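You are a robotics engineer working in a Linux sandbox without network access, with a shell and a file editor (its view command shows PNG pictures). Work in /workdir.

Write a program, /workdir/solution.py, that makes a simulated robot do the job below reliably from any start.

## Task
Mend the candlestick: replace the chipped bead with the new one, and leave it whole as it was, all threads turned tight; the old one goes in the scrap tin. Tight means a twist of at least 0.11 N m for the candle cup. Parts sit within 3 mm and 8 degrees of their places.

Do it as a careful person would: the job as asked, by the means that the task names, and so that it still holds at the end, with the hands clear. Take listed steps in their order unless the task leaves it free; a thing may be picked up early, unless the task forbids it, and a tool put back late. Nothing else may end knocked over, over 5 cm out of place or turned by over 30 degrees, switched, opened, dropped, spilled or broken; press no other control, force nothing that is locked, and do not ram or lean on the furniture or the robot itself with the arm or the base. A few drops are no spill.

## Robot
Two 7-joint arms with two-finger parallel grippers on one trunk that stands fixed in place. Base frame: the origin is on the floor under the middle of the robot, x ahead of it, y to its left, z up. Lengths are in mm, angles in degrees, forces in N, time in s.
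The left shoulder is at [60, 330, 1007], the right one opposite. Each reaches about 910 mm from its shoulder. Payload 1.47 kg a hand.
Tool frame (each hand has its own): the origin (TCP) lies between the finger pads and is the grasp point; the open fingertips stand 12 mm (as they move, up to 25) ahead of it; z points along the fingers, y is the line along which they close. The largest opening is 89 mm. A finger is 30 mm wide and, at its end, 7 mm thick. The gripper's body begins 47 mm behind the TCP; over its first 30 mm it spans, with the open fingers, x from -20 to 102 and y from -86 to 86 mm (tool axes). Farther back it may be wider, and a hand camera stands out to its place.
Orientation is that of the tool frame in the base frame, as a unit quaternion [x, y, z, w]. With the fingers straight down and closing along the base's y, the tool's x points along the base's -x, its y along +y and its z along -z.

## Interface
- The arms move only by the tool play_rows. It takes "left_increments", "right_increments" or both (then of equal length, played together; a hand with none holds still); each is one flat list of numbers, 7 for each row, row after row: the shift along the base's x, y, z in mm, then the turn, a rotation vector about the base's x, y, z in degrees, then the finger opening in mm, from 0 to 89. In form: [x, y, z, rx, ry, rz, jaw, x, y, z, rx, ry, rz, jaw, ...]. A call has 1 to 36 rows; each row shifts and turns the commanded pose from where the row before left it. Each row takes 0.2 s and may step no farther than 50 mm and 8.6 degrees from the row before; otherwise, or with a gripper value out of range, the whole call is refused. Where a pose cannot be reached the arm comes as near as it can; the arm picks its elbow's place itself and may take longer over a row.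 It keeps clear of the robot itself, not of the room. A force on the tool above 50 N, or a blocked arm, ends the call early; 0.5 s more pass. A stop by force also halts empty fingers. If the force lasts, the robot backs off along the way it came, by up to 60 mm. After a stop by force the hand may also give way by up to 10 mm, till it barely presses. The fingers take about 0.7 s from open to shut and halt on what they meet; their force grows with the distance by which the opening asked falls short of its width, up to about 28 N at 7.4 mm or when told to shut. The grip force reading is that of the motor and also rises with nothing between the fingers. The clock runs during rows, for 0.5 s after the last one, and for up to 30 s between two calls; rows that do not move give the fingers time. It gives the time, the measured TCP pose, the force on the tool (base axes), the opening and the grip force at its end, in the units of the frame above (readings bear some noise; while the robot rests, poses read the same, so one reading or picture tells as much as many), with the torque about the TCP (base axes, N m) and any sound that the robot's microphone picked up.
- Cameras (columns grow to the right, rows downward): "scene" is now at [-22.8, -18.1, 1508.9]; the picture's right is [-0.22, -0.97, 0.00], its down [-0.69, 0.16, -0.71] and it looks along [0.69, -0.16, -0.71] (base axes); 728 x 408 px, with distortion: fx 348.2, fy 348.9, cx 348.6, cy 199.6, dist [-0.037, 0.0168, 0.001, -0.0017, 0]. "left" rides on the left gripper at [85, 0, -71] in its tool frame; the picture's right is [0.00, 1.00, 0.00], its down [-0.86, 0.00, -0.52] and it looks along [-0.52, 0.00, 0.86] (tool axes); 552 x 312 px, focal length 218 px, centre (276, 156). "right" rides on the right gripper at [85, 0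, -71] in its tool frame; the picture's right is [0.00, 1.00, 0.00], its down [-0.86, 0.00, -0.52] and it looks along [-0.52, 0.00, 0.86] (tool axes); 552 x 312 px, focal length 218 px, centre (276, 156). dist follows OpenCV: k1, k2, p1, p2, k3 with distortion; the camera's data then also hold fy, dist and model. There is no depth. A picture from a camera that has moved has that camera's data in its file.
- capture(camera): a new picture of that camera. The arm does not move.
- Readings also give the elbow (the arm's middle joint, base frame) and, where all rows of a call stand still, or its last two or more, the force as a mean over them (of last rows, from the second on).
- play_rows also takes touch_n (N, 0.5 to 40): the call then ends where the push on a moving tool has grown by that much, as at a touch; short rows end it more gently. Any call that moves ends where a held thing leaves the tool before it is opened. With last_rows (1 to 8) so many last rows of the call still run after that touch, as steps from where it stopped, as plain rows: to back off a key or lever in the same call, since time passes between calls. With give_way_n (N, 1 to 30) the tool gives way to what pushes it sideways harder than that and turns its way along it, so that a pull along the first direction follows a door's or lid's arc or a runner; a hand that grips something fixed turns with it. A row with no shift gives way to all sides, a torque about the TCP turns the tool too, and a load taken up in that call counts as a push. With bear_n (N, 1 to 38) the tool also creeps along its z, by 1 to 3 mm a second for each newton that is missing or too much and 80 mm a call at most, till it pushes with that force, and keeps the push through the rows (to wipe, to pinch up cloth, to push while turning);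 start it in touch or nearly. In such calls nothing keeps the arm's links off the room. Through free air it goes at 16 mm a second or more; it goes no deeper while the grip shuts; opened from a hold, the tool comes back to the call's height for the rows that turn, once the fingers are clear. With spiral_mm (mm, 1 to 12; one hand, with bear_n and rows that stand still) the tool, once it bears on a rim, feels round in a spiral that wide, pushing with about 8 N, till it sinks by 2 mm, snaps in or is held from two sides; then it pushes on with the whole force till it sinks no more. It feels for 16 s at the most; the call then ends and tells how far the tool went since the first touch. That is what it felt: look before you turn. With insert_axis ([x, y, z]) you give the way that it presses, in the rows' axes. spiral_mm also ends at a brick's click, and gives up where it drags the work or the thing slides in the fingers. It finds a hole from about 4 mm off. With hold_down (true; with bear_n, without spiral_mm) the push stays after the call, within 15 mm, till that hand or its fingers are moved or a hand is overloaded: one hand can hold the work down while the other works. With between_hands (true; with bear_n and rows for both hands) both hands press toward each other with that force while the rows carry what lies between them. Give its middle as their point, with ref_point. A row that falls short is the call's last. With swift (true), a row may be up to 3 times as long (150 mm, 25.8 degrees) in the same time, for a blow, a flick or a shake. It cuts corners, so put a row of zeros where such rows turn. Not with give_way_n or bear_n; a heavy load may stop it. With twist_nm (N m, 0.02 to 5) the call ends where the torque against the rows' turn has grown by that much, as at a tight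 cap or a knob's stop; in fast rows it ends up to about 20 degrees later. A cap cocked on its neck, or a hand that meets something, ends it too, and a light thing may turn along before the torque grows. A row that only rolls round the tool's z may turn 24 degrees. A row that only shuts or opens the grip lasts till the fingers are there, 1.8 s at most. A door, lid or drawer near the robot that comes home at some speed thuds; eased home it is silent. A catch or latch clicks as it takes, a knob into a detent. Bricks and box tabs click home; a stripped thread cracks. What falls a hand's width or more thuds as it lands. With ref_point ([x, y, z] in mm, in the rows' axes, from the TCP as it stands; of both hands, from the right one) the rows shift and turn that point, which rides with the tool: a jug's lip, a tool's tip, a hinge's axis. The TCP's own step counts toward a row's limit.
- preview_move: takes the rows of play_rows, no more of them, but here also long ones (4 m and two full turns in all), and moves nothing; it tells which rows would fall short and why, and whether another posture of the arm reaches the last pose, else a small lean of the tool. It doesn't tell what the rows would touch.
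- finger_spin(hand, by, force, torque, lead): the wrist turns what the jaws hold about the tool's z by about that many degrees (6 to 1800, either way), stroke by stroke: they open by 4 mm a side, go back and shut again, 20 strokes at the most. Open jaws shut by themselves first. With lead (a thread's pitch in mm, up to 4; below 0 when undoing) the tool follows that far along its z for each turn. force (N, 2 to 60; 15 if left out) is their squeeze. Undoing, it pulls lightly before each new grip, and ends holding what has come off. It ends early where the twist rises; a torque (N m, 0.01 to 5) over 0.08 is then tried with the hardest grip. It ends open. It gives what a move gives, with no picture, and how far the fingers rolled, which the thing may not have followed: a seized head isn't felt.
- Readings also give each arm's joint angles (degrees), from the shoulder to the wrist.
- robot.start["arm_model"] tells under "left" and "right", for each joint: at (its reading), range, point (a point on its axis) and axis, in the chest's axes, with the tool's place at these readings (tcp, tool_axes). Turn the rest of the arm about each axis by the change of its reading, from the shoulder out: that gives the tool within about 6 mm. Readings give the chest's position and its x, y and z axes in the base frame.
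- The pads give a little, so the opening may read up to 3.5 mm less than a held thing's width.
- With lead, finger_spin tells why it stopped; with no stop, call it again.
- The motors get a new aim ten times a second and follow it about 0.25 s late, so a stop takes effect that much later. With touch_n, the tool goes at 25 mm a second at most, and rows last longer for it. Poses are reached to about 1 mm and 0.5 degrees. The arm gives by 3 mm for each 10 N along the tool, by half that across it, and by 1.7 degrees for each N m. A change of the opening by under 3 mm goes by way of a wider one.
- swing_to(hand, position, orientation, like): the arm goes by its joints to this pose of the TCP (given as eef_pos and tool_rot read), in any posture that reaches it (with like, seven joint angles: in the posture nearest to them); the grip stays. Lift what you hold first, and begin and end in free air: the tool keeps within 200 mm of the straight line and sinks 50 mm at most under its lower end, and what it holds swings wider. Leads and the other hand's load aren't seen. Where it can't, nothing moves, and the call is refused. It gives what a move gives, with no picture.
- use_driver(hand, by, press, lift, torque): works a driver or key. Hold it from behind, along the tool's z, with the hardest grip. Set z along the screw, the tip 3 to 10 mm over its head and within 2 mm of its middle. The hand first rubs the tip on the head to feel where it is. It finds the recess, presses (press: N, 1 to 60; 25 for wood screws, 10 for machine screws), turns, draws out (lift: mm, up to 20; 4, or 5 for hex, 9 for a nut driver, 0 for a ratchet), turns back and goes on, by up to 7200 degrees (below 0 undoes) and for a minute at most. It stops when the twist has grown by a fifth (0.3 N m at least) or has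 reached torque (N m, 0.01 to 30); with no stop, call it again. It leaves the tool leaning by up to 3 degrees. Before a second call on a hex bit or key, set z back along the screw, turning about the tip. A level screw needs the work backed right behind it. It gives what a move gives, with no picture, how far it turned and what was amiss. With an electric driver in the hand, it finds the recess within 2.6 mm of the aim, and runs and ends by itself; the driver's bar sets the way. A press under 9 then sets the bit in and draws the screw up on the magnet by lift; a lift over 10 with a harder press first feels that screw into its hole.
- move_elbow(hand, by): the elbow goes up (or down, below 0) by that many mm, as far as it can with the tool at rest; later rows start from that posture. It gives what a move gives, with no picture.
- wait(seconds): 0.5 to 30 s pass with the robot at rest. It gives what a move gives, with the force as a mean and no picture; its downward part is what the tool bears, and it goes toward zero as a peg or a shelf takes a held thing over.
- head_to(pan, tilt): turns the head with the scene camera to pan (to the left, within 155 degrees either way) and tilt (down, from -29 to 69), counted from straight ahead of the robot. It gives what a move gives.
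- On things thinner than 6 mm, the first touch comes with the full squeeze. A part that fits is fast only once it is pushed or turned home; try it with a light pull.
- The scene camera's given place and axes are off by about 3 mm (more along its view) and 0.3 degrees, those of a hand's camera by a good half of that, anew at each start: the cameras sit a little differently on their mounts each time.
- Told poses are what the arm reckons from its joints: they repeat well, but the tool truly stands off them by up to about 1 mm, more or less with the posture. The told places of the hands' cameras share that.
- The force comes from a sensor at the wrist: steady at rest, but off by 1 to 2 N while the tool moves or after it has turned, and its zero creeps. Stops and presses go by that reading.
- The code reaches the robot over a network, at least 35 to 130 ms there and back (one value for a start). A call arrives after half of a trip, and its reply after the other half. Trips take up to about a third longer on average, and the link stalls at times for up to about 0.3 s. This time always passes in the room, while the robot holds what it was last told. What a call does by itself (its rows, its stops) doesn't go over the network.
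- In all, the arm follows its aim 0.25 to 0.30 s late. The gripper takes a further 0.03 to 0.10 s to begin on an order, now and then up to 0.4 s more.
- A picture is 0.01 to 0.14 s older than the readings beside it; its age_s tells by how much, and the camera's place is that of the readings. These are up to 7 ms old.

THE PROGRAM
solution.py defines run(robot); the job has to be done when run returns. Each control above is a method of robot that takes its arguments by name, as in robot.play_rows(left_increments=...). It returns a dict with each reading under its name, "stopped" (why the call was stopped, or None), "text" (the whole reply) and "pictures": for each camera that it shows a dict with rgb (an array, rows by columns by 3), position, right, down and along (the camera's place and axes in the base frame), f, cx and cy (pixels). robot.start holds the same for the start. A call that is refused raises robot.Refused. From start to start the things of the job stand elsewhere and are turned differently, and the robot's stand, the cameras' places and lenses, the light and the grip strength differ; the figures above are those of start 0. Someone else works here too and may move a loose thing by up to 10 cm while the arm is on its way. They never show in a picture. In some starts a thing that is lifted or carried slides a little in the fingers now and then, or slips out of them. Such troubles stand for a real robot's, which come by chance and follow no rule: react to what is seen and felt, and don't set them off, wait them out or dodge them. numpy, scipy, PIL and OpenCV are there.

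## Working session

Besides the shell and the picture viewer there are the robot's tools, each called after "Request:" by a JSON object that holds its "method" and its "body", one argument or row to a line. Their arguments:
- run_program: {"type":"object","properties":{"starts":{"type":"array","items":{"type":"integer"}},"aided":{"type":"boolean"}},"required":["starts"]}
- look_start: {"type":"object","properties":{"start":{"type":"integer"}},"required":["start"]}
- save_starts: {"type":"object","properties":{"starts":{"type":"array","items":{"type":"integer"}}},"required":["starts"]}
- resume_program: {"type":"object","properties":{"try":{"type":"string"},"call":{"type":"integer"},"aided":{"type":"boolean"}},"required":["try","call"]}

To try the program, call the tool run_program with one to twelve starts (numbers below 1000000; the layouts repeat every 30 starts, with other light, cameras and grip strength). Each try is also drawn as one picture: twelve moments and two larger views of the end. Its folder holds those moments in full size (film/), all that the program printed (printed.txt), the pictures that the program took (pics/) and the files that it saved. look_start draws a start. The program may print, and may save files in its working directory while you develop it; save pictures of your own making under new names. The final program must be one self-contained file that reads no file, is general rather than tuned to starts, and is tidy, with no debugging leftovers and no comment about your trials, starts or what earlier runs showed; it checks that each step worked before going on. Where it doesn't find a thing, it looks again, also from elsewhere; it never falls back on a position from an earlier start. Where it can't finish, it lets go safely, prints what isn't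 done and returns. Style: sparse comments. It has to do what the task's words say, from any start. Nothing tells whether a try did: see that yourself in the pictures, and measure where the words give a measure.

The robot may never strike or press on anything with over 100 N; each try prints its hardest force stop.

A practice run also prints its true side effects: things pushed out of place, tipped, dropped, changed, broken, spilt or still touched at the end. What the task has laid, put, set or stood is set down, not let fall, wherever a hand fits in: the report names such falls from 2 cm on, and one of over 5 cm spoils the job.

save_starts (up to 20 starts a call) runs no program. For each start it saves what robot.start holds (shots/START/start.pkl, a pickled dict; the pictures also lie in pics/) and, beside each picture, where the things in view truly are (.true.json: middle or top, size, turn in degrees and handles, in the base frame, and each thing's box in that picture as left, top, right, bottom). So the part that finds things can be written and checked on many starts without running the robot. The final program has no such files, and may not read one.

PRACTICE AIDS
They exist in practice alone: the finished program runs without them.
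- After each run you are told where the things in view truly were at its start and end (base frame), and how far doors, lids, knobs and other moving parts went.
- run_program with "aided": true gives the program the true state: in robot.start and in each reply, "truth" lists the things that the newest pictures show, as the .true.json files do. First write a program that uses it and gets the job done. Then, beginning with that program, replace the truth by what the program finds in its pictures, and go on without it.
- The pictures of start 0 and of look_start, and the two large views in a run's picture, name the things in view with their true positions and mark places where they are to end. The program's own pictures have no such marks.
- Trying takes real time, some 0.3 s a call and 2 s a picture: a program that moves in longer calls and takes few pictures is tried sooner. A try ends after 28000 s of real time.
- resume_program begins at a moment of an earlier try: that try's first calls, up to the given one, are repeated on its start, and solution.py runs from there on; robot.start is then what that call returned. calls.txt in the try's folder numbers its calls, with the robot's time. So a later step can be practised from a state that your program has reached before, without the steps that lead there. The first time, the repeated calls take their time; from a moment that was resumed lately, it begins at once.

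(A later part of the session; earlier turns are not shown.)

```bash
cd /workdir; ls -l --time-style=full-iso runs/011*/log.txt | cut -c30-; cat runs/011_start0/log.txt; grep -h -E "fit 3|REFU|Error|Trouble|swing" runs/011*/log.txt | cut -c1-170
```

```text
 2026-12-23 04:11:05.776059634 +0000 runs/011_start0/log.txt
 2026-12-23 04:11:03.427949929 +0000 runs/011_start1/log.txt
 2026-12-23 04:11:01.411949929 +0000 runs/011_start14/log.txt
 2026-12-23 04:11:05.191949929 +0000 runs/011_start22/log.txt
 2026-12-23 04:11:29.335949929 +0000 runs/011_start23/log.txt
 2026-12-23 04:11:27.284224998 +0000 runs/011_start3/log.txt
1 2.2 swing l n1 d[0 0 0 0] j0 -> [490.1 330.3 1136.7] [-90.1 -0.1 -0.1] F[-0.1 0.1 -0.1] T0.02 w88.7 q[ 0 -8 0 98 0 90 -90] <foot 691 -62 839 -129 0> <new 701 72 775 107 0> <dish 691 -62 907 -129 0> <cup 691 -62 929 -129 0> <old 691 -62 885 -129 0>
2 4.3 swing r n1 d[0 0 0 0] j0 -> [490.2 -331.2 1136.7] [90.1 -0. 0.2] F[1.6 2.0 0.7] T0.0 w88.7 q[ 1 -8 -1 98 0 90 -90] <tin 648 -217 774 -88 0>
3 4.3 captu scene
4 8.4 play_ r n12 d[204.8 271.2 -161.7 53. ] j89 -> [693.7 -60.0 975.5] [142.9 0. -0.3] F[0.8 1.1 -0.4] T0.0 w88.7 q[ 21 59 8 26 -6 95 -118]
5 8.4 captu right
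   fit 1 Fit([691.9 -64.8 760. ] ax[  0.   0. 100.] s0.80) [0.05, 1.25, -2.07, 0.01, -0.09, -0.06]
6 10.7 play_ r n7 d[ -1.8 -4.8 -0.5 -119.9] j89 -> [692.3 -63.8 974.9] [23. 0. 0.] F[1.5 2.7 1.0] T0.01 w88.7 q[26 56 -11 32 9 92 -3]
7 10.7 captu right
   fit 2 Fit([691.5 -63.2 760. ] ax[  0.   0. 100.] s0.78) [0.87, 0.2, -2.39, 0.03, -0.03, -0.03]
8 13.0 play_ r n7 d[ -0.8 0.6 0.1 -119.9] j89 -> [691.6 -63.6 975.2] [-97. 0. 0.] F[1.7 2.5 0.6] T0.0 w88.7 q[30 56 -23 32 19 93 115]
9 13.0 captu right
   fit 3 Fit([691.6 -62.5 760. ] ax[  0.   0. 100.] s0.74) [0.55, -1.26, -1.26, -0.03, 0.02, -0.0]
10 14.9 wait
11 14.9 captu right
12 16.1 play_ r n2 d[ 0.1 1. -26.1 -0.1] j89 -> [691.9 -62.5 948.5] [-96.9 -0. -0.2] F[1.5 2.2 0.5] T-0.02 w88.7 q[32 54 -24 42 19 87 113]
13 16.9 play_ r n1 d[-0.3 -0. 0.5 0. ] j89 -> [692.0 -62.6 949.0] [-96.9 0. 0. ] F[1.3 2.2 0.2] T0.0 w88.7 q[32 54 -24 42 19 87 113]
14 17.7 play_ r n1 d[-0.4 0.1 0. 0. ] j89 -> [691.4 -62.0 949.7] [-96.9 0.2 -0. ] F[2.0 2.1 0.5] T-0.01 w88.7 q[33 53 -24 43 19 86 113]
15 18.6 play_ r n1 d[0.2 -0.5 -0.7 0. ] j89 -> [692.1 -62.6 948.3] [-96.9 0. 0. ] F[0.8 2.3 0.1] T-0.02 w88.7 q[32 53 -24 43 19 86 113]
16 19.5 play_ r n1 d[-0.5 0.1 0.7 0. ] j89 -> [690.8 -62.1 950.4] [-96.9 0.2 -0. ] F[1.4 2.2 -0.3] T-0.01 w88.7 q[33 53 -24 43 19 86 113]
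17 20.2 play_ r n1 d[0.8 -0.4 -1.4 0. ] j89 -> [691.9 -62.6 947.6] [-96.9 0. 0. ] F[1.8 2.4 0.3] T0.0 w88.7 q[32 53 -24 43 19 86 113]
18 20.2 captu right
19 22.3 play_ r n7 d[-0.3 0.1 1.4 119.9] j89 -> [691.0 -62.9 949.4] [23.2 0. -0.1] F[2.5 3.2 0.6] T-0.01 w88.7 q[27 51 -9 44 7 85 -3]
20 23.1 play_ r n1 d[0.6 0.4 -0.4 0. ] j89 -> [692.1 -63.5 948.3] [23.1 0. -0.1] F[2.2 2.9 0.9] T0.0 w88.7 q[27 52 -9 44 7 85 -3]
21 23.9 play_ r n1 d[-0.5 1. 0.7 0. ] j89 -> [691.2 -62.0 949.7] [23.1 -0.1 -0.1] F[2.4 2.7 0.9] T-0.01 w88.7 q[27 52 -9 44 7 85 -3]
22 24.7 play_ r n1 d[0.4 -0.5 -0.7 0. ] j89 -> [691.2 -62.2 948.2] [23.1 0. -0.1] F[2.1 3.0 0.6] T-0.01 w88.7 q[27 52 -9 44 7 85 -3]
23 25.5 play_ r n1 d[0.4 -0.3 0.8 0. ] j89 -> [692.2 -62.2 949.3] [23.1 0. -0.1] F[2.0 3.1 0.4] T-0.01 w88.7 q[27 52 -9 43 7 86 -3]
24 26.3 play_ r n1 d[-0.6 -0.3 -0.3 0. ] j89 -> [692.3 -63.1 949.7] [23.1 -0.1 -0.1] F[2.3 3.0 0.4] T-0.01 w88.7 q[27 52 -9 43 7 85 -3]
25 26.3 captu right
26 28.6 play_ r n7 d[-0.7 0.6 -0.7 120. ] j89 -> [691.2 -62.4 948.3] [142.8 -0.1 0.1] F[0.8 1.5 0.1] T-0.01 w88.7 q[ 19 52 10 44 -8 85 -117]
27 29.4 play_ r n1 d[0.4 -0.1 0.7 0. ] j89 -> [691.4 -62.1 948.7] [142.8 -0.1 0.1] F[0.7 1.4 -0.3] T0.0 w88.7 q[ 19 52 10 43 -8 86 -117]
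28 30.2 play_ r n1 d[0.2 -0.4 0.3 0. ] j89 -> [691.2 -62.4 949.2] [142.8 -0.1 0.1] F[0.7 1.4 0.1] T0.0 w88.7 q[ 19 52 10 43 -8 86 -117]
29 31.0 play_ r n1 d[0.4 -0.1 -0.2 0. ] j89 -> [692.4 -62.4 949.3] [142.8 -0.1 0.1] F[0.7 1.5 0.2] T0.0 w88.7 q[ 19 52 10 42 -8 86 -117]
30 31.8 play_ r n1 d[-0.8 -0.1 -0.3 0. ] j89 -> [691.0 -63.3 949.8] [142.8 -0.1 0.1] F[0.8 1.1 0.2] T-0.01 w88.7 q[ 19 52 10 44 -8 85 -117]
31 32.6 play_ r n1 d[0.6 0.8 -0.8 0. ] j89 -> [691.2 -62.3 948.2] [142.8 -0.1 0.1] F[0.8 1.1 0.2] T-0.01 w88.7 q[ 19 52 10 43 -8 85 -117]
32 32.6 captu right
33 33.8 play_ r n2 d[0.4 -0.2 26.8 0.2] j89 -> [692.0 -62.1 975.2] [143.3 0.1 0.2] F[0.7 1.2 -0.2] T-0.01 w88.7 q[ 20 58 9 29 -8 94 -118]
34 37.0 play_ r n12 d[-202.2 -268. 161.7 -53.3] j89 -> [489.7 -330.4 1137.6] [89.8 -0. -0.3] F[1.0 2.5 0.6] T0.0 w88.7 q[ 5 -8 -4 98 -1 90 -89]
1 2.2 swing l n1 d[0 0 0 0] j0 -> [490.1 330.3 1136.7] [-90.1 -0.1 -0.1] F[-0.1 0.1 -0.1] T0.02 w88.7 q[ 0 -8 0 98 0 90 -90] <foot 691 -62 839 -129 0> <new 701 72 775 107
2 4.3 swing r n1 d[0 0 0 0] j0 -> [490.2 -331.2 1136.7] [90.1 -0. 0.2] F[1.6 2.0 0.7] T0.0 w88.7 q[ 1 -8 -1 98 0 90 -90] <tin 648 -217 774 -88 0>
   fit 3 Fit([691.6 -62.5 760. ] ax[  0.   0. 100.] s0.74) [0.55, -1.26, -1.26, -0.03, 0.02, -0.0]
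1 5.9 swing l n1 d[0 0 0 0] j0 -> [490.0 329.8 1137.1] [-89.8 0.2 0. ] F[1.2 -0.2 0.9] T0.07 w88.8 q[-2 -8 2 98 0 90 -90] <foot 531 173 839 -134 0> <new 658 182 775 34 0>
2 8.5 swing r n1 d[0 0 0 0] j0 -> [490.5 -329.0 1136.4] [90.1 -0.2 0.1] F[0.4 0.3 -0.4] T0.0 w88.8 q[ 6 -8 -5 98 0 90 -90]
   fit 3 Fit([532.9 172.5 760. ] ax[  0.   0. 100.] s0.80) [-1.45, -0.63, -0.48, -0.12, -0.01, 0.02]
   REFUSED play_rows row 1 steps farther than a row can; nothing moved
1 2.6 swing l n1 d[0 0 0 0] j0 -> [490.7 330.0 1137.0] [-89.8 0. -0.2] F[-1.1 -2.9 -1.3] T-0.02 w88.8 q[ 2 -8 -2 97 0 90 -90] <foot 522 86 839 -57 0> <new 685 87 775 60 0
2 4.4 swing r n1 d[0 0 0 0] j0 -> [490.0 -329.9 1136.8] [89.8 0. 0. ] F[-0.4 0.2 1.3] T0.0 w88.8 q[ 1 -8 0 98 0 90 -90]
   fit 3 Fit([522.4  87.7 760. ] ax[  0.   0. 100.] s0.78) [0.36, -0.04, -3.11, -0.04, 0.15, 0.08]
   REFUSED play_rows row 1 steps farther than a row can; nothing moved
1 2.3 swing l n1 d[0 0 0 0] j0 -> [490.5 330.5 1137.0] [-90. 0. -0.2] F[-0.4 -0.1 0.1] T0.0 w88.7 q[ 1 -8 -1 97 0 90 -90] <foot 544 -47 839 -83 0> <new 641 77 775 157 0> 
2 4.9 swing r n1 d[0 0 0 0] j0 -> [490.2 -330.3 1137.7] [89.8 0.1 -0.1] F[0.1 1.3 0.2] T0.0 w88.7 q[ 2 -8 -2 97 0 90 -90]
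   fit 3 Fit([543.8 -47.7 760. ] ax[  0.   0. 100.] s0.71) [-0.32, 0.87, -3.97, -0.01, -0.0, 0.0]
   REFUSED play_rows row 1 steps farther than a row can; nothing moved
1 2.2 swing l n1 d[0 0 0 0] j0 -> [490.4 329.7 1136.6] [-89.8 0.2 -0.2] F[0.3 -1.0 0.7] T0.0 w88.8 q[ 2 -8 -2 97 0 90 -90] <foot 657 -14 839 -105 0> <new 798 136 775 134 
2 4.1 swing r n1 d[0 0 0 0] j0 -> [490.3 -330.7 1136.4] [89.9 0. 0.2] F[-3.0 0.0 -2.3] T0.01 w88.8 q[ 0 -8 0 97 0 90 -90]
   fit 3 Fit([656.6 -12.8 760. ] ax[  0.   0. 100.] s0.79) [-0.33, -0.49, -2.05, -0.02, -0.07, -0.04]
1 2.6 swing l n1 d[0 0 0 0] j0 -> [490.6 330.1 1136.8] [-89.9 0. -0.2] F[-1.3 2.8 -4.0] T-0.02 w88.7 q[ 1 -8 -1 97 0 90 -90] <foot 638 80 839 -83 0> <new 632 205 775 72 0
2 4.5 swing r n1 d[0 0 0 0] j0 -> [489.8 -330.5 1137.2] [89.9 0. 0.2] F[0.0 -0.8 0.6] T-0.01 w88.7 q[ 1 -8 -1 97 0 90 -90]
   fit 3 Fit([637.4  80.9 760. ] ax[  0.   0. 100.] s0.90) [-0.95, -0.08, -1.66, -0.1, 0.12, 0.09]
```

```bash
cd /workdir && wc -l src/*.py dev/*.py && cat src/00_head.py src/10_view.py
```

```text
   61 src/00_head.py
  197 src/10_view.py
   85 src/20_find.py
   53 src/25_bench.py
  223 src/30_robot.py
   22 dev/e1.py
   11 dev/e2.py
    9 dev/e3.py
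   14 dev/e4.py
   25 dev/e5.py
   18 dev/e6.py
   17 dev/e7.py
   28 dev/e8.py
   39 dev/kin.py
   55 dev/lib0.py
   52 dev/tools.py
   71 dev/trace.py
   19 dev/vis0.py
  999 total
"""Replace the chipped bead of a candlestick and screw its candle cup back on."""
import cv2
import numpy as np
from scipy.spatial.transform import Rotation

TABLE = 760.0
UP = np.array([0.0, 0.0, 1.0])
SIDES = {"left": 1, "right": -1}

# Turned parts as convex pieces: (colour, [(radius, height over the part's origin), ...]).
BEAD = [("teal", [(9.5, -15), (15, -11), (18.3, -5.5), (19.4, 0), (18.3, 5.5), (15, 11), (9.5, 15)])]
DISH = [("brass", [(14, -7.5), (28, -1.5), (28, 7.5)])]
CUP = [("brass", [(7.5, -9), (12.6, -6), (12.6, 16)]),
       ("brass", [(13.5, 16), (13.5, 19)]),
       ("brass", [(7.5, -19), (7.5, -9)])]
FOOT = [("brass", [(52, 0), (52, 7), (13, 22)])]
ROD = [("brass", [(2.5, 140), (2.5, 158), (1.5, 159)])]
LOWER_BEADS = [(None, [(10, 26), (19, 34), (20, 41), (19, 48), (10, 56)]),
               (None, [(15, 56), (18, 77), (18, 89), (15, 110)])]


def vec(*values):
    return np.array(values, float)


def norm(v):
    return float(np.linalg.norm(v))


def unit(v):
    return np.asarray(v, float) / max(norm(v), 1e-9)


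def at_height(point, z):
    return vec(point[0], point[1], z)


def apart(a, b):
    return float(np.hypot(a[0] - b[0], a[1] - b[1]))


def angle(a, b):
    return float(np.degrees(np.arccos(np.clip(unit(a) @ unit(b), -1, 1))))


def turn(axis, degrees):
    return Rotation.from_rotvec(unit(axis) * degrees, degrees=True).as_matrix()


def ramp(x, zero, one):
    return np.clip((x - zero) / (one - zero), 0, 1)


def raised(shape, height):
    return [(colour, [(r, z + height) for r, z in profile]) for colour, profile in shape]


def box(xs, ys, zs):
    return np.array([[x, y, z] for x in xs for y in ys for z in zs], float)


class View:
    """One picture with its camera model, colour maps and the pixels that the robot hides."""

    HUES = {"teal": (180, 22, 0.22), "blue": (228, 20, 0.3), "red": (356, 14, 0.4), "brass": (45, 15, 0.3)}

    def __init__(self, picture, bodies=(), mount=np.zeros(6)):
        self.told = np.array(picture["position"], float), vec(picture["right"], picture["down"], picture["along"])
        self.remount(mount)
        self.focal = vec(picture["f"], picture.get("fy", picture["f"]))
        self.centre = vec(picture["cx"], picture["cy"])
        self.dist = np.array(picture.get("dist", np.zeros(5)), float)
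        rgb = np.asarray(picture["rgb"], np.float32) / 255
        self.open = np.ones(rgb.shape[:2], np.float32)
        for body in bodies:
            self.hide(body)
        self.rgb = self.balanced(rgb)
        smooth = cv2.GaussianBlur(self.rgb, (0, 0), 0.6)
        self.hue, self.sat, self.val = cv2.split(cv2.cvtColor(smooth, cv2.COLOR_RGB2HSV))
        self.maps = {}

    def remount(self, mount):
        """Shift (mm) and turn (degrees) the camera from its told place, along its own axes."""
        pos, axes = self.told
        self.mount = np.array(mount)
        self.pos = pos + mount[:3] @ axes
        self.axes = Rotation.from_rotvec(mount[3:], degrees=True).as_matrix().T @ axes

    def balanced(self, rgb):
        """Scale the channels so that the grey bench top reads (1, 1, 1)."""
        pixels = cv2.blur(rgb, (3, 3))[::4, ::4][self.open[::4, ::4] > 0]
        if len(pixels):
            top = pixels.max(1)
            pixels = pixels[(top - pixels.min(1) < 0.25 * top) & (top > 0.55 * np.percentile(top, 90))]
        return rgb / np.median(pixels, 0) if len(pixels) > 50 else rgb / np.float32(0.7)

    def project(self, points):
        q = (np.asarray(points, float) - self.pos) @ self.axes.T
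        xy = q[..., :2] / np.maximum(q[..., 2:], 1.0)
        if self.dist.any():
            k1, k2, p1, p2, k3 = self.dist
            x, y = xy[..., 0], xy[..., 1]
            r2 = np.minimum(x * x + y * y, 4)
            k = 1 + r2 * (k1 + r2 * (k2 + r2 * k3))
            xy = np.stack([x * k + 2 * p1 * x * y + p2 * (r2 + 2 * x * x),
                           y * k + 2 * p2 * x * y + p1 * (r2 + 2 * y * y)], -1)
        return np.clip(xy * self.focal + self.centre, -9000, 9000)

    def ray(self, pixel):
        guess = np.array(pixel, float)
        for _ in range(6):
            way = unit(np.append((guess - self.centre) / self.focal, 1) @ self.axes)
            guess += pixel - self.project(self.pos + 500 * way)
        return way

    def on_level(self, pixel, z):
        way = self.ray(pixel)
        return self.pos + way * (z - self.pos[2]) / min(way[2], -1e-3)

    def hull(self, points):
        return cv2.convexHull(self.project(points).astype(np.float32))[:, 0]

    def hide(self, points):
        ahead = points[(points - self.pos) @ self.axes[2] > 15]
        if len(ahead) > 2:
            cv2.fillConvexPoly(self.open, np.round(self.hull(ahead)).astype(np.int32), 0)

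    def colour(self, name):
        if name not in self.maps:
            hue, spread, sat = self.HUES[name]
            off = np.abs((self.hue - hue + 180) % 360 - 180)
            self.maps[name] = (ramp(off, spread + 5, spread - 5) * ramp(self.sat, sat - 0.1, sat + 0.1)
                               * ramp(self.sat * self.val, 0.04, 0.12))
        return self.maps[name]

    @staticmethod
    def sample(image, pixels):
        flat = np.asarray(pixels, np.float32)
        flat = flat.reshape(flat.shape[0] if flat.ndim > 2 else 1, -1, 2)
        values = cv2.remap(image, flat, None, cv2.INTER_LINEAR)
        return values.reshape(np.shape(pixels)[:-1] + image.shape[2:])


def axes_about(axis):
    x = unit(np.cross([0, 1, 0] if abs(axis[1]) < 0.9 else [1, 0, 0], axis))
    return np.column_stack([x, np.cross(axis, x), axis])


def revolve(profile, count=48):
    a = np.linspace(0, 2 * np.pi, count, endpoint=False)
    return np.vstack([np.column_stack([r * np.cos(a), r * np.sin(a), np.full(count, z)]) for r, z in profile])


def outline(view, shape, pos, rot):
    """Points on the visible outline of a shape: its own coordinates, image normals and colours."""
    hulls = []
    for _, profile in shape:
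        local = revolve(profile)
        pixels = view.project(pos + local @ rot.T).astype(np.float32)
        order = cv2.convexHull(pixels, returnPoints=False)[:, 0]
        order = np.append(order, order[0])
        hulls.append((local[order], pixels[order]))
    points, normals, colours = [], [], []
    for index, (local, pixels) in enumerate(hulls):
        steps = np.diff(pixels, axis=0)
        length = np.append(0, np.cumsum(np.linalg.norm(steps, axis=1)))
        if shape[index][0] is None or not 10 < length[-1] < 3000:
            continue
        others = [hull for i, (_, hull) in enumerate(hulls) if i != index]
        for s in np.arange(0.1, length[-1], max(2.0, length[-1] / 70)):
            i = np.searchsorted(length, s) - 1
            part = (s - length[i]) / (length[i + 1] - length[i])
            normal = unit([steps[i, 1], -steps[i, 0]])
            outside = tuple(float(v) for v in pixels[i] + part * steps[i] + 1.5 * normal)
            if all(cv2.pointPolygonTest(hull, outside, False) < 0 for hull in others):
                points.append(local[i] + part * (local[i + 1] - local[i]))
                normals.append(normal)
                colours.append(shape[index][0])
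    points, normals = np.reshape(points, (-1, 3)), np.reshape(normals, (-1, 2))
    if not colours:
        return points, normals, np.array(colours)
    seen = view.sample(view.open, view.project(pos + points @ rot.T) + normals) > 0.99
    return points[seen], normals[seen], np.array(colours)[seen]


def find_edges(view, pixels, normals, colours, reach):
    """Along each normal, the offset at which the part's colour ends, and whether there is one."""
    step, pad = 0.5, 5
    offsets = np.arange(-reach - pad * step, reach + pad * step + 0.01, step)
    lines = pixels[:, None] + offsets[None, :, None] * normals[:, None]
    rgb = view.sample(view.rgb, lines)
    rgb = rgb - 0.6 * rgb.mean(-1, keepdims=True)
    own = np.zeros(lines.shape[:2])
    for name in set(colours):
        own[colours == name] = view.sample(view.colour(name), lines[colours == name])
    change = np.linalg.norm(np.roll(rgb, 1, 1) - np.roll(rgb, -1, 1), axis=-1)
    inside = np.maximum(np.roll(own, 2, 1), np.roll(own, pad, 1))
    score = change * np.maximum(inside - 0.8 * np.roll(own, -pad, 1), 0) * (1 - 0.4 * np.abs(offsets) / reach)
    best = pad + score[:, pad:-pad].argmax(1)
    near = best[:, None] + np.arange(-2, 3)
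    weight = np.take_along_axis(change, near, 1) ** 2 + 1e-9
    return (offsets[near] * weight).sum(1) / weight.sum(1), score[np.arange(len(best)), best] > 0.03


class Fit:
    """Pose of a shape from its outline in one or more views.

    shift (mm) and tilt (degrees) tell how far it may stray along and about the frame's axes.
    With calibrate, the camera's seat on its mount is fitted too.
    """

    def __init__(self, views, shape, pos, axis=UP, shift=(20, 20, 0), tilt=(0, 0), frame=np.eye(3), reach=8,
                 calibrate=False):
        self.views, self.frame, self.calibrate = views, frame, calibrate
        self.start = np.array(pos, float), axes_about(axis)
        scale = np.concatenate([shift, tilt, calibrate * vec(1.5, 1.5, 1.5, 0.15, 0.15, 0.15)])
        free = np.flatnonzero(scale)
        x = np.zeros(len(scale))
        self.score = 0.0
        for span in (reach, reach, max(reach / 2, 2.5), 2.5, 2.5):
            pos, rot = self.pose(x)
            marks = [mark for mark in (self.mark(view, shape, pos, rot, span) for view in views) if mark]
            if not marks:
                break
            found = np.concatenate([mark[4] for mark in marks])
            for _ in range(3):
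                miss = self.misses(marks, x)
                slopes = np.column_stack([self.misses(marks, x + 0.01 * e) - miss for e in np.eye(len(x))[free]]) / 0.01
                weight = 0.5 * found / (1 + (miss / (0.3 * span)) ** 2)
                prior = 1 / scale[free] ** 2
                x[free] -= np.linalg.solve(slopes.T @ (slopes * weight[:, None]) + np.diag(prior),
                                           slopes.T @ (weight * miss) + prior * x[free])
            self.score = float(np.sum(found * ramp(np.abs(self.misses(marks, x)), 2.2, 0.8)) / max(len(found), 20))
        self.pos, rot = self.pose(x)
        self.axis = rot[:, 2]

    def pose(self, x):
        if self.calibrate:
            for view in self.views:
                view.remount(x[5:])
        tilt = Rotation.from_rotvec(self.frame[:, :2] @ x[3:5], degrees=True).as_matrix()
        return self.start[0] + self.frame @ x[:3], tilt @ self.start[1]

    @staticmethod
    def mark(view, shape, pos, rot, span):
        points, normals, colours = outline(view, shape, pos, rot)
        if not len(points):
            return None
        pixels = view.project(pos + points @ rot.T)
        offsets, found = find_edges(view, pixels, normals, colours, span)
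        return view, points, normals, pixels + offsets[:, None] * normals, found

    def misses(self, marks, x):
        pos, rot = self.pose(x)
        return np.concatenate([((view.project(pos + points @ rot.T) - edges) * normals).sum(1)
                               for view, points, normals, edges, _ in marks])
```

```bash
cd /workdir && cat src/20_find.py src/25_bench.py src/30_robot.py
```

```text
GRID_STEP = 2.5
GRID = np.stack(np.meshgrid(np.arange(300, 1050, GRID_STEP), np.arange(-550, 650, GRID_STEP), [TABLE],
                            indexing="ij"), -1)[:, :, 0]


def disc(radius):
    size = 2 * int(round(radius)) + 1
    return cv2.getStructuringElement(cv2.MORPH_ELLIPSE, (size, size))


def best_cell(score):
    cell = np.unravel_index(score.argmax(), score.shape)
    return GRID[cell].copy(), float(score[cell])


def find_candlestick(views):
    """The place where a red bead stands over a blue bead over a brass foot."""
    total = 0.0
    for view in views:
        blue, red, brass = (cv2.GaussianBlur(view.sample(view.colour(name) * view.open, view.project(GRID + z * UP)),
                                             (0, 0), size / GRID_STEP)
                            for name, z, size in (("blue", 32, 12), ("red", 77, 12), ("brass", 8, 30)))
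        total = total + np.sqrt(blue * red) * ramp(brass, 0.05, 0.25)
    place, score = best_cell(total)
    return place if score > 0.25 else None


def blobs(view, colour, z):
    """Patches of a colour as (place at height z, diameter in mm, share of plain surroundings)."""
    mask = cv2.morphologyEx((view.colour(colour) * view.open > 0.5).astype(np.uint8), cv2.MORPH_CLOSE, disc(1))
    for contour in cv2.findContours(mask, cv2.RETR_EXTERNAL, cv2.CHAIN_APPROX_NONE)[0]:
        moments = cv2.moments(cv2.convexHull(contour))
        if moments["m00"] < 12:
            continue
        pixel = vec(moments["m10"], moments["m01"]) / moments["m00"]
        place = view.on_level(pixel, z)
        radius = np.sqrt(moments["m00"] / np.pi) + 0.5
        slant = view.ray(pixel) @ view.axes[2]
        ring = pixel + revolve([(1.6 * radius, 0), (2.0 * radius, 0)], 24)[:, :2]
        seen = view.sample(view.open, ring) > 0.5
        plain = seen & (view.sample(view.sat, ring) < 0.22) & (view.sample(view.val, ring) > 0.45)
        yield place, 2 * radius * norm(place - view.pos) * slant ** 1.5 / view.focal[0], plain.sum() / max(seen.sum(), 1)


def tin_kernels(yaw):
    """Filters that sum the edges along the long and the short sides of the tin's rim."""
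    along, across = turn(UP, yaw)[:2, :2].T
    kernels = []
    for way, normal, half, offset in ((along, across, 45, 44), (across, along, 35, 54)):
        for sign in (1, -1):
            kernel = np.zeros((61, 61), np.uint8)
            ends = [30 + (sign * offset * normal + t * way)[::-1] / GRID_STEP for t in (-half, half)]
            cv2.line(kernel, *(tuple(int(v) for v in np.round(16 * e)) for e in ends), 255, 1, cv2.LINE_AA, 4)
            kernels.append((kernel.astype(np.float32) / kernel.sum(), normal))
    return kernels


def find_tin(views):
    """Place and yaw of the grey tin, from the four sides of its rim."""
    maps = []
    for view in views:
        pixels = view.project(GRID + 27 * UP)
        seen = cv2.erode(view.sample(view.open, pixels), disc(2))
        grey = cv2.GaussianBlur(view.sample(view.val, pixels), (0, 0), 0.7)
        coloured = ramp(view.sample(view.sat * np.minimum(view.val, 0.6), pixels), 0.08, 0.14)
        usable = seen * (1 - cv2.dilate(coloured, disc(2)))
        slopes = np.stack(np.gradient(grey), -1) * usable[..., None]
        dark = ramp(grey, 0.85, 0.65) * usable
        near, far = (cv2.boxFilter(dark, -1, (n, n), normalize=False) for n in (59, 75))
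        alone = ramp((far - near) / (75 ** 2 - 59 ** 2), 0.45, 0.1)
        maps.append((slopes, alone * ramp(cv2.blur(coloured * seen, (41, 41)), 0.4, 0.1)))
    best = (None, 0.0, 0.0)
    for yaw in range(0, 180, 6):
        kernels = tin_kernels(yaw)
        sides = np.zeros((4,) + GRID.shape[:2], np.float32)
        for side, (kernel, normal) in zip(sides, kernels):
            edges = sum(weight * cv2.dilate(ramp(np.abs(slopes @ normal) - np.abs(slopes @ [-normal[1], normal[0]]),
                                                 0.01, 0.05), disc(1)) for slopes, weight in maps)
            side += cv2.filter2D(edges.astype(np.float32), -1, kernel)
        place, score = best_cell(np.prod(np.maximum(sides, 0), 0) ** 0.25)
        if score > best[2]:
            best = (place, float(yaw), score)
    return best


def bare_bench(view):
    """Grid cells where this view shows nothing but the bench top."""
    pixels = view.project(GRID)
    rgb = cv2.GaussianBlur(view.sample(cv2.GaussianBlur(view.rgb, (0, 0), 0.8), pixels), (0, 0), 1.3)
    grey = np.maximum(rgb.mean(-1), 0.05)
    reach = np.linalg.norm(GRID[..., :2] - view.pos[:2], axis=-1) < 1.6 * (view.pos[2] - TABLE)
    plain = (reach & (view.sample(view.open, pixels) > 0.99) & (grey > 0.55)
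             & (np.ptp(rgb, axis=-1) < 0.09 * grey) & (np.hypot(*np.gradient(grey)) < 0.016))
    if not plain.any():
        return plain.astype(np.uint8)
    warmth = cv2.GaussianBlur((rgb[..., :2].mean(-1) - rgb[..., 2]) / grey, (0, 0), 1)
    plain &= warmth < np.percentile(warmth[plain], 40) + 0.022
    plain = cv2.morphologyEx(cv2.medianBlur(plain.astype(np.uint8), 3), cv2.MORPH_OPEN, disc(4))
    _, labels, stats, _ = cv2.connectedComponentsWithStats(plain, connectivity=4)
    return plain * (stats[:, cv2.CC_STAT_AREA] * GRID_STEP ** 2 > 12000)[labels]


def cell_of(points):
    cells = np.round((np.asarray(points)[..., :2] - GRID[0, 0, :2]) / GRID_STEP).astype(int)
    cells = np.clip(cells, 0, np.array(GRID.shape[:2]) - 1)
    return cells[..., 0], cells[..., 1]


def grid_distance(point):
    return np.hypot(GRID[..., 0] - point[0], GRID[..., 1] - point[1])


class Bench:
    """An upper bound on the height of what stands on the bench, lowered by each line of sight."""

    TALLEST = 270

    def __init__(self):
        self.bound = np.full(GRID.shape[:2], self.TALLEST, np.float32)

    def add(self, view):
        above = view.pos[2] - TABLE
        bare = bare_bench(view)
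        row, column = (view.pos[:2] - GRID[0, 0, :2]) / GRID_STEP
        for z in np.arange(0, min(self.TALLEST, 0.8 * above), 10):
            k = 1 - z / above
            clear = cv2.warpAffine(bare, vec([k, 0, column * (1 - k)], [0, k, row * (1 - k)]), bare.shape[::-1],
                                   flags=cv2.INTER_NEAREST)
            self.bound[(clear > 0) & (self.bound > z)] = z

    def front(self):
        rows = np.flatnonzero((self.bound == 0).sum(1) * GRID_STEP > 150)
        return float(GRID[rows[0] if len(rows) else 0, 0, 0])

    def heights(self):
        return np.where(GRID[..., 0] < self.front() + 20, 0, self.bound).astype(np.float32)


class Trouble(Exception):
    """A step did not work."""


class Lost(Trouble):
    """A part is not where it was thought to be."""


class Pose:
    """A tool pose with a level closing line: the camera toward yaw, the fingers swung that way by pitch."""

    def __init__(self, pos, yaw, pitch=0.0):
        self.pos, self.yaw, self.pitch = np.array(pos, float), yaw, pitch
        (cy, cp), (sy, sp) = np.cos(np.radians([yaw, pitch])), np.sin(np.radians([yaw, pitch]))
        self.rot = vec([cy * cp, sy, cy * sp], [sy * cp, -cy, sy * sp], [sp, 0, -cp])

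    def moved(self, shift):
        return Pose(self.pos + shift, self.yaw, self.pitch)


def heading(v):
    return float(np.degrees(np.arctan2(v[1], v[0])))


def wrap(degrees):
    return (degrees + 180) % 360 - 180


def tip_ahead(opening):
    return 25 - 13 * (max(opening - 6, 0) / 83) ** 2


def hand_boxes(opening):
    """Fingers, knuckles, body, wrist and camera as boxes in the tool frame."""
    half = opening / 2
    boxes = [((-16, 16), sorted((s * half, s * (half + 8))), (-12, tip_ahead(opening))) for s in (1, -1)]
    boxes += [((-16, 16), sorted((s * half, s * (half + 17))), (-30, tip_ahead(opening) - 15)) for s in (1, -1)]
    boxes += [((-18, 18), sorted((s * half, s * (half + 42))), (-80, -30)) for s in (1, -1)]
    return boxes + [((-25, 35), (-55, 55), (-100, -47)), ((-45, 45), (-45, 45), (-260, -100)),
                    ((30, 102), (-24, 24), (-105, -47))]


class Chain:
    """Kinematics of one arm in the base frame."""

    def __init__(self, model, chest, chest_axes):
        frame = np.array(chest_axes, float).T
        self.zero = np.array(model["at"], float)
        self.low, self.high = np.array(model["range"], float).T
        self.points = np.array(model["point"], float) @ frame.T + chest
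        self.axes = np.array([unit(a) for a in model["axis"]]) @ frame.T
        self.tcp = frame @ model["tcp"] + chest
        self.rot = frame @ np.array(model["tool_axes"], float).T

    def forward(self, joints):
        turns = Rotation.from_rotvec(self.axes * (joints - self.zero)[:, None], degrees=True).as_matrix()
        rot, shift, points, axes = np.eye(3), np.zeros(3), [], []
        for point, axis, step in zip(self.points, self.axes, turns):
            points.append(rot @ point + shift)
            axes.append(rot @ axis)
            shift, rot = shift + rot @ (point - step @ point), rot @ step
        return rot @ self.tcp + shift, rot @ self.rot, np.array(points), np.array(axes)

    def inverse(self, pos, rot, joints):
        """Joint angles for a pose with the elbow up and some room to every limit, or None."""
        joints, free = np.array(joints, float), [0, 1, 3, 4, 5, 6]
        for _ in range(40):
            now, now_rot, points, axes = self.forward(joints)
            miss = np.append(pos - now, 300 * Rotation.from_matrix(rot @ now_rot.T).as_rotvec())
            if norm(miss) < 1:
                return joints
            slopes = np.vstack([np.cross(axes, now - points).T, 300 * axes.T])[:, free]
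            step = np.degrees(slopes.T @ np.linalg.solve(slopes @ slopes.T + 100 * np.eye(6), miss))
            joints[free] += step * min(1, 20 / np.abs(step).max())
            joints = np.clip(joints, self.low + 12, self.high - 12)
        return None


class Hand:
    """One arm: its readings, its moves and the part that it holds."""

    STRETCH = 647

    def __init__(self, rig, side):
        self.rig, self.side, self.sign = rig, side, SIDES[side]
        self.chain = Chain(rig.state["arm_model"][side], np.array(rig.state["chest position"]), rig.state["chest axes"])
        self.shoulder = self.chain.points[0]
        self.camera = np.zeros(6)
        self.jaw = 89.0
        self.part = None

    def read(self, name):
        return np.array(self.rig.state[f"{self.side}_{name}"], float)

    @property
    def pos(self):
        return self.read("eef_pos")

    @property
    def rot(self):
        return Rotation.from_quat(self.read("tool_rot")).as_matrix()

    @property
    def pose(self):
        rot = self.rot
        return Pose(self.pos, heading(rot[:, 1]) + 90, float(np.degrees(np.arctan2(rot[2, 0], -rot[2, 2]))))

    @property
    def width(self):
        return float(self.read("grip_width"))

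    def bearing(self, pos):
        return heading(pos - self.shoulder)

    def roll(self, pose):
        """The pose's yaw counted from the middle of the wrist's range."""
        return wrap(pose.yaw - self.bearing(pose.pos))

    def stretch(self, pose):
        z = pose.rot[:, 2]
        out = pose.pos - 247 * z - self.shoulder
        return norm(out - 76 * unit(out - z * (out @ z)))

    def posture(self, pose):
        seed = [-self.sign * self.bearing(pose.pos), 25, 0, 85, 0, 70 - pose.pitch, self.sign * self.roll(pose)]
        return self.chain.inverse(pose.pos, pose.rot, seed)

    def bodies(self, own_camera):
        """Convex pieces of this arm that may hide something from a camera."""
        pos, rot = self.pos, self.rot
        pieces = [pos + box(*b) @ rot.T for b in hand_boxes(self.width)]
        if own_camera:
            return pieces[:6]
        points = self.chain.forward(self.read("joint angles"))[2]
        joints, cube = [points[1], points[3], points[5], pos - 250 * rot[:, 2]], box(*[(-55, 55)] * 3)
        return pieces + [np.vstack([a + cube, b + cube]) for a, b in zip(joints, joints[1:])]

    def play(self, rows, **options):
        """Play rows of shifts and turns; tell whether something ended them early."""
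        for first in range(0, len(rows), 36):
            flat = [float(v) for row in rows[first:first + 36] for v in (*row, self.jaw)]
            stopped = self.rig.call("play_rows", **{f"{self.side}_increments": flat}, **options)["stopped"]
            if self.part and self.width < self.part.width / 2:
                part, self.part = self.part, None
                part.place = None
                raise Lost(f"the {part.name} slipped out of the fingers")
            if stopped:
                return True
        return False

    def rows_through(self, poses, step):
        rows, last, rot = [], self.pose, self.rot
        for pose in poses:
            distance, tilt = norm(pose.pos - last.pos), pose.pitch - last.pitch
            spin = self.roll(pose) + self.bearing(pose.pos) - self.roll(last) - self.bearing(last.pos)
            upright = max(abs(pose.pitch), abs(last.pitch)) < 1.2
            count = int(np.ceil(max(distance / step, np.hypot(spin, tilt) / (20 if upright else 7), 0.5)))
            for share in np.arange(1, count + 1) / count:
                target = Pose(pose.pos, last.yaw + share * spin, last.pitch + share * tilt).rot
                if upright:
                    target = turn(UP, spin / count) @ rot
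                rows.append([*(pose.pos - last.pos) / count, *Rotation.from_matrix(target @ rot.T).as_rotvec(degrees=True)])
                rot = target
            last = pose
        return rows + [[0, 0, 0, *Rotation.from_matrix(last.rot @ rot.T).as_rotvec(degrees=True)]]

    def go(self, *poses, step=36):
        """Move through free air."""
        self.play(self.rows_through(poses, step))
        if norm(self.pos - poses[-1].pos) > 12 or angle(self.rot[:, 0], poses[-1].rot[:, 0]) > 6:
            raise Trouble(f"the {self.side} hand did not get to its aim")

    def settle(self, pose, within=0.3):
        for _ in range(5):
            if apart(self.pos, pose.pos) < within and abs(self.pos[2] - pose.pos[2]) < 1.2:
                return
            self.play([[*(pose.pos - self.pos), 0, 0, 0]])

    def slide(self, shift, step, **options):
        count = int(np.ceil(max(norm(shift) / step, 0.5)))
        return self.play([[*np.divide(shift, count), 0, 0, 0]] * count, **options)

    def feel(self, shift, step=1.5, push=3.0):
        """Shift until something resists; a stop counts once it repeats at the same place."""
        goal = self.pos + shift
        for _ in range(6):
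            before = self.pos
            if not self.slide(unit(shift) * max((goal - before) @ unit(shift), 1), step, touch_n=push):
                return False
            if norm(self.pos - before) < 1:
                break
            step = min(step, 2)
        return True

    def grip(self, opening):
        self.jaw = float(np.clip(opening, 0, 89))
        self.play([[0] * 6])

    def release(self, gap=14):
        self.part = None
        self.grip(self.width + gap)


class Rig:
    """The robot with its newest readings."""

    def __init__(self, robot):
        self.robot, self.state = robot, dict(robot.start)
        self.hands = {side: Hand(self, side) for side in SIDES}

    def call(self, name, **arguments):
        reply = getattr(self.robot, name)(**arguments)
        self.state.update(reply)
        return reply

    def view(self, camera, picture):
        bodies = [body for side, hand in self.hands.items() for body in hand.bodies(side == camera)]
        return View(picture, bodies, self.hands[camera].camera if camera in self.hands else np.zeros(6))

    def look(self, camera):
        return self.view(camera, self.call("capture", camera=camera)["pictures"][camera])
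```

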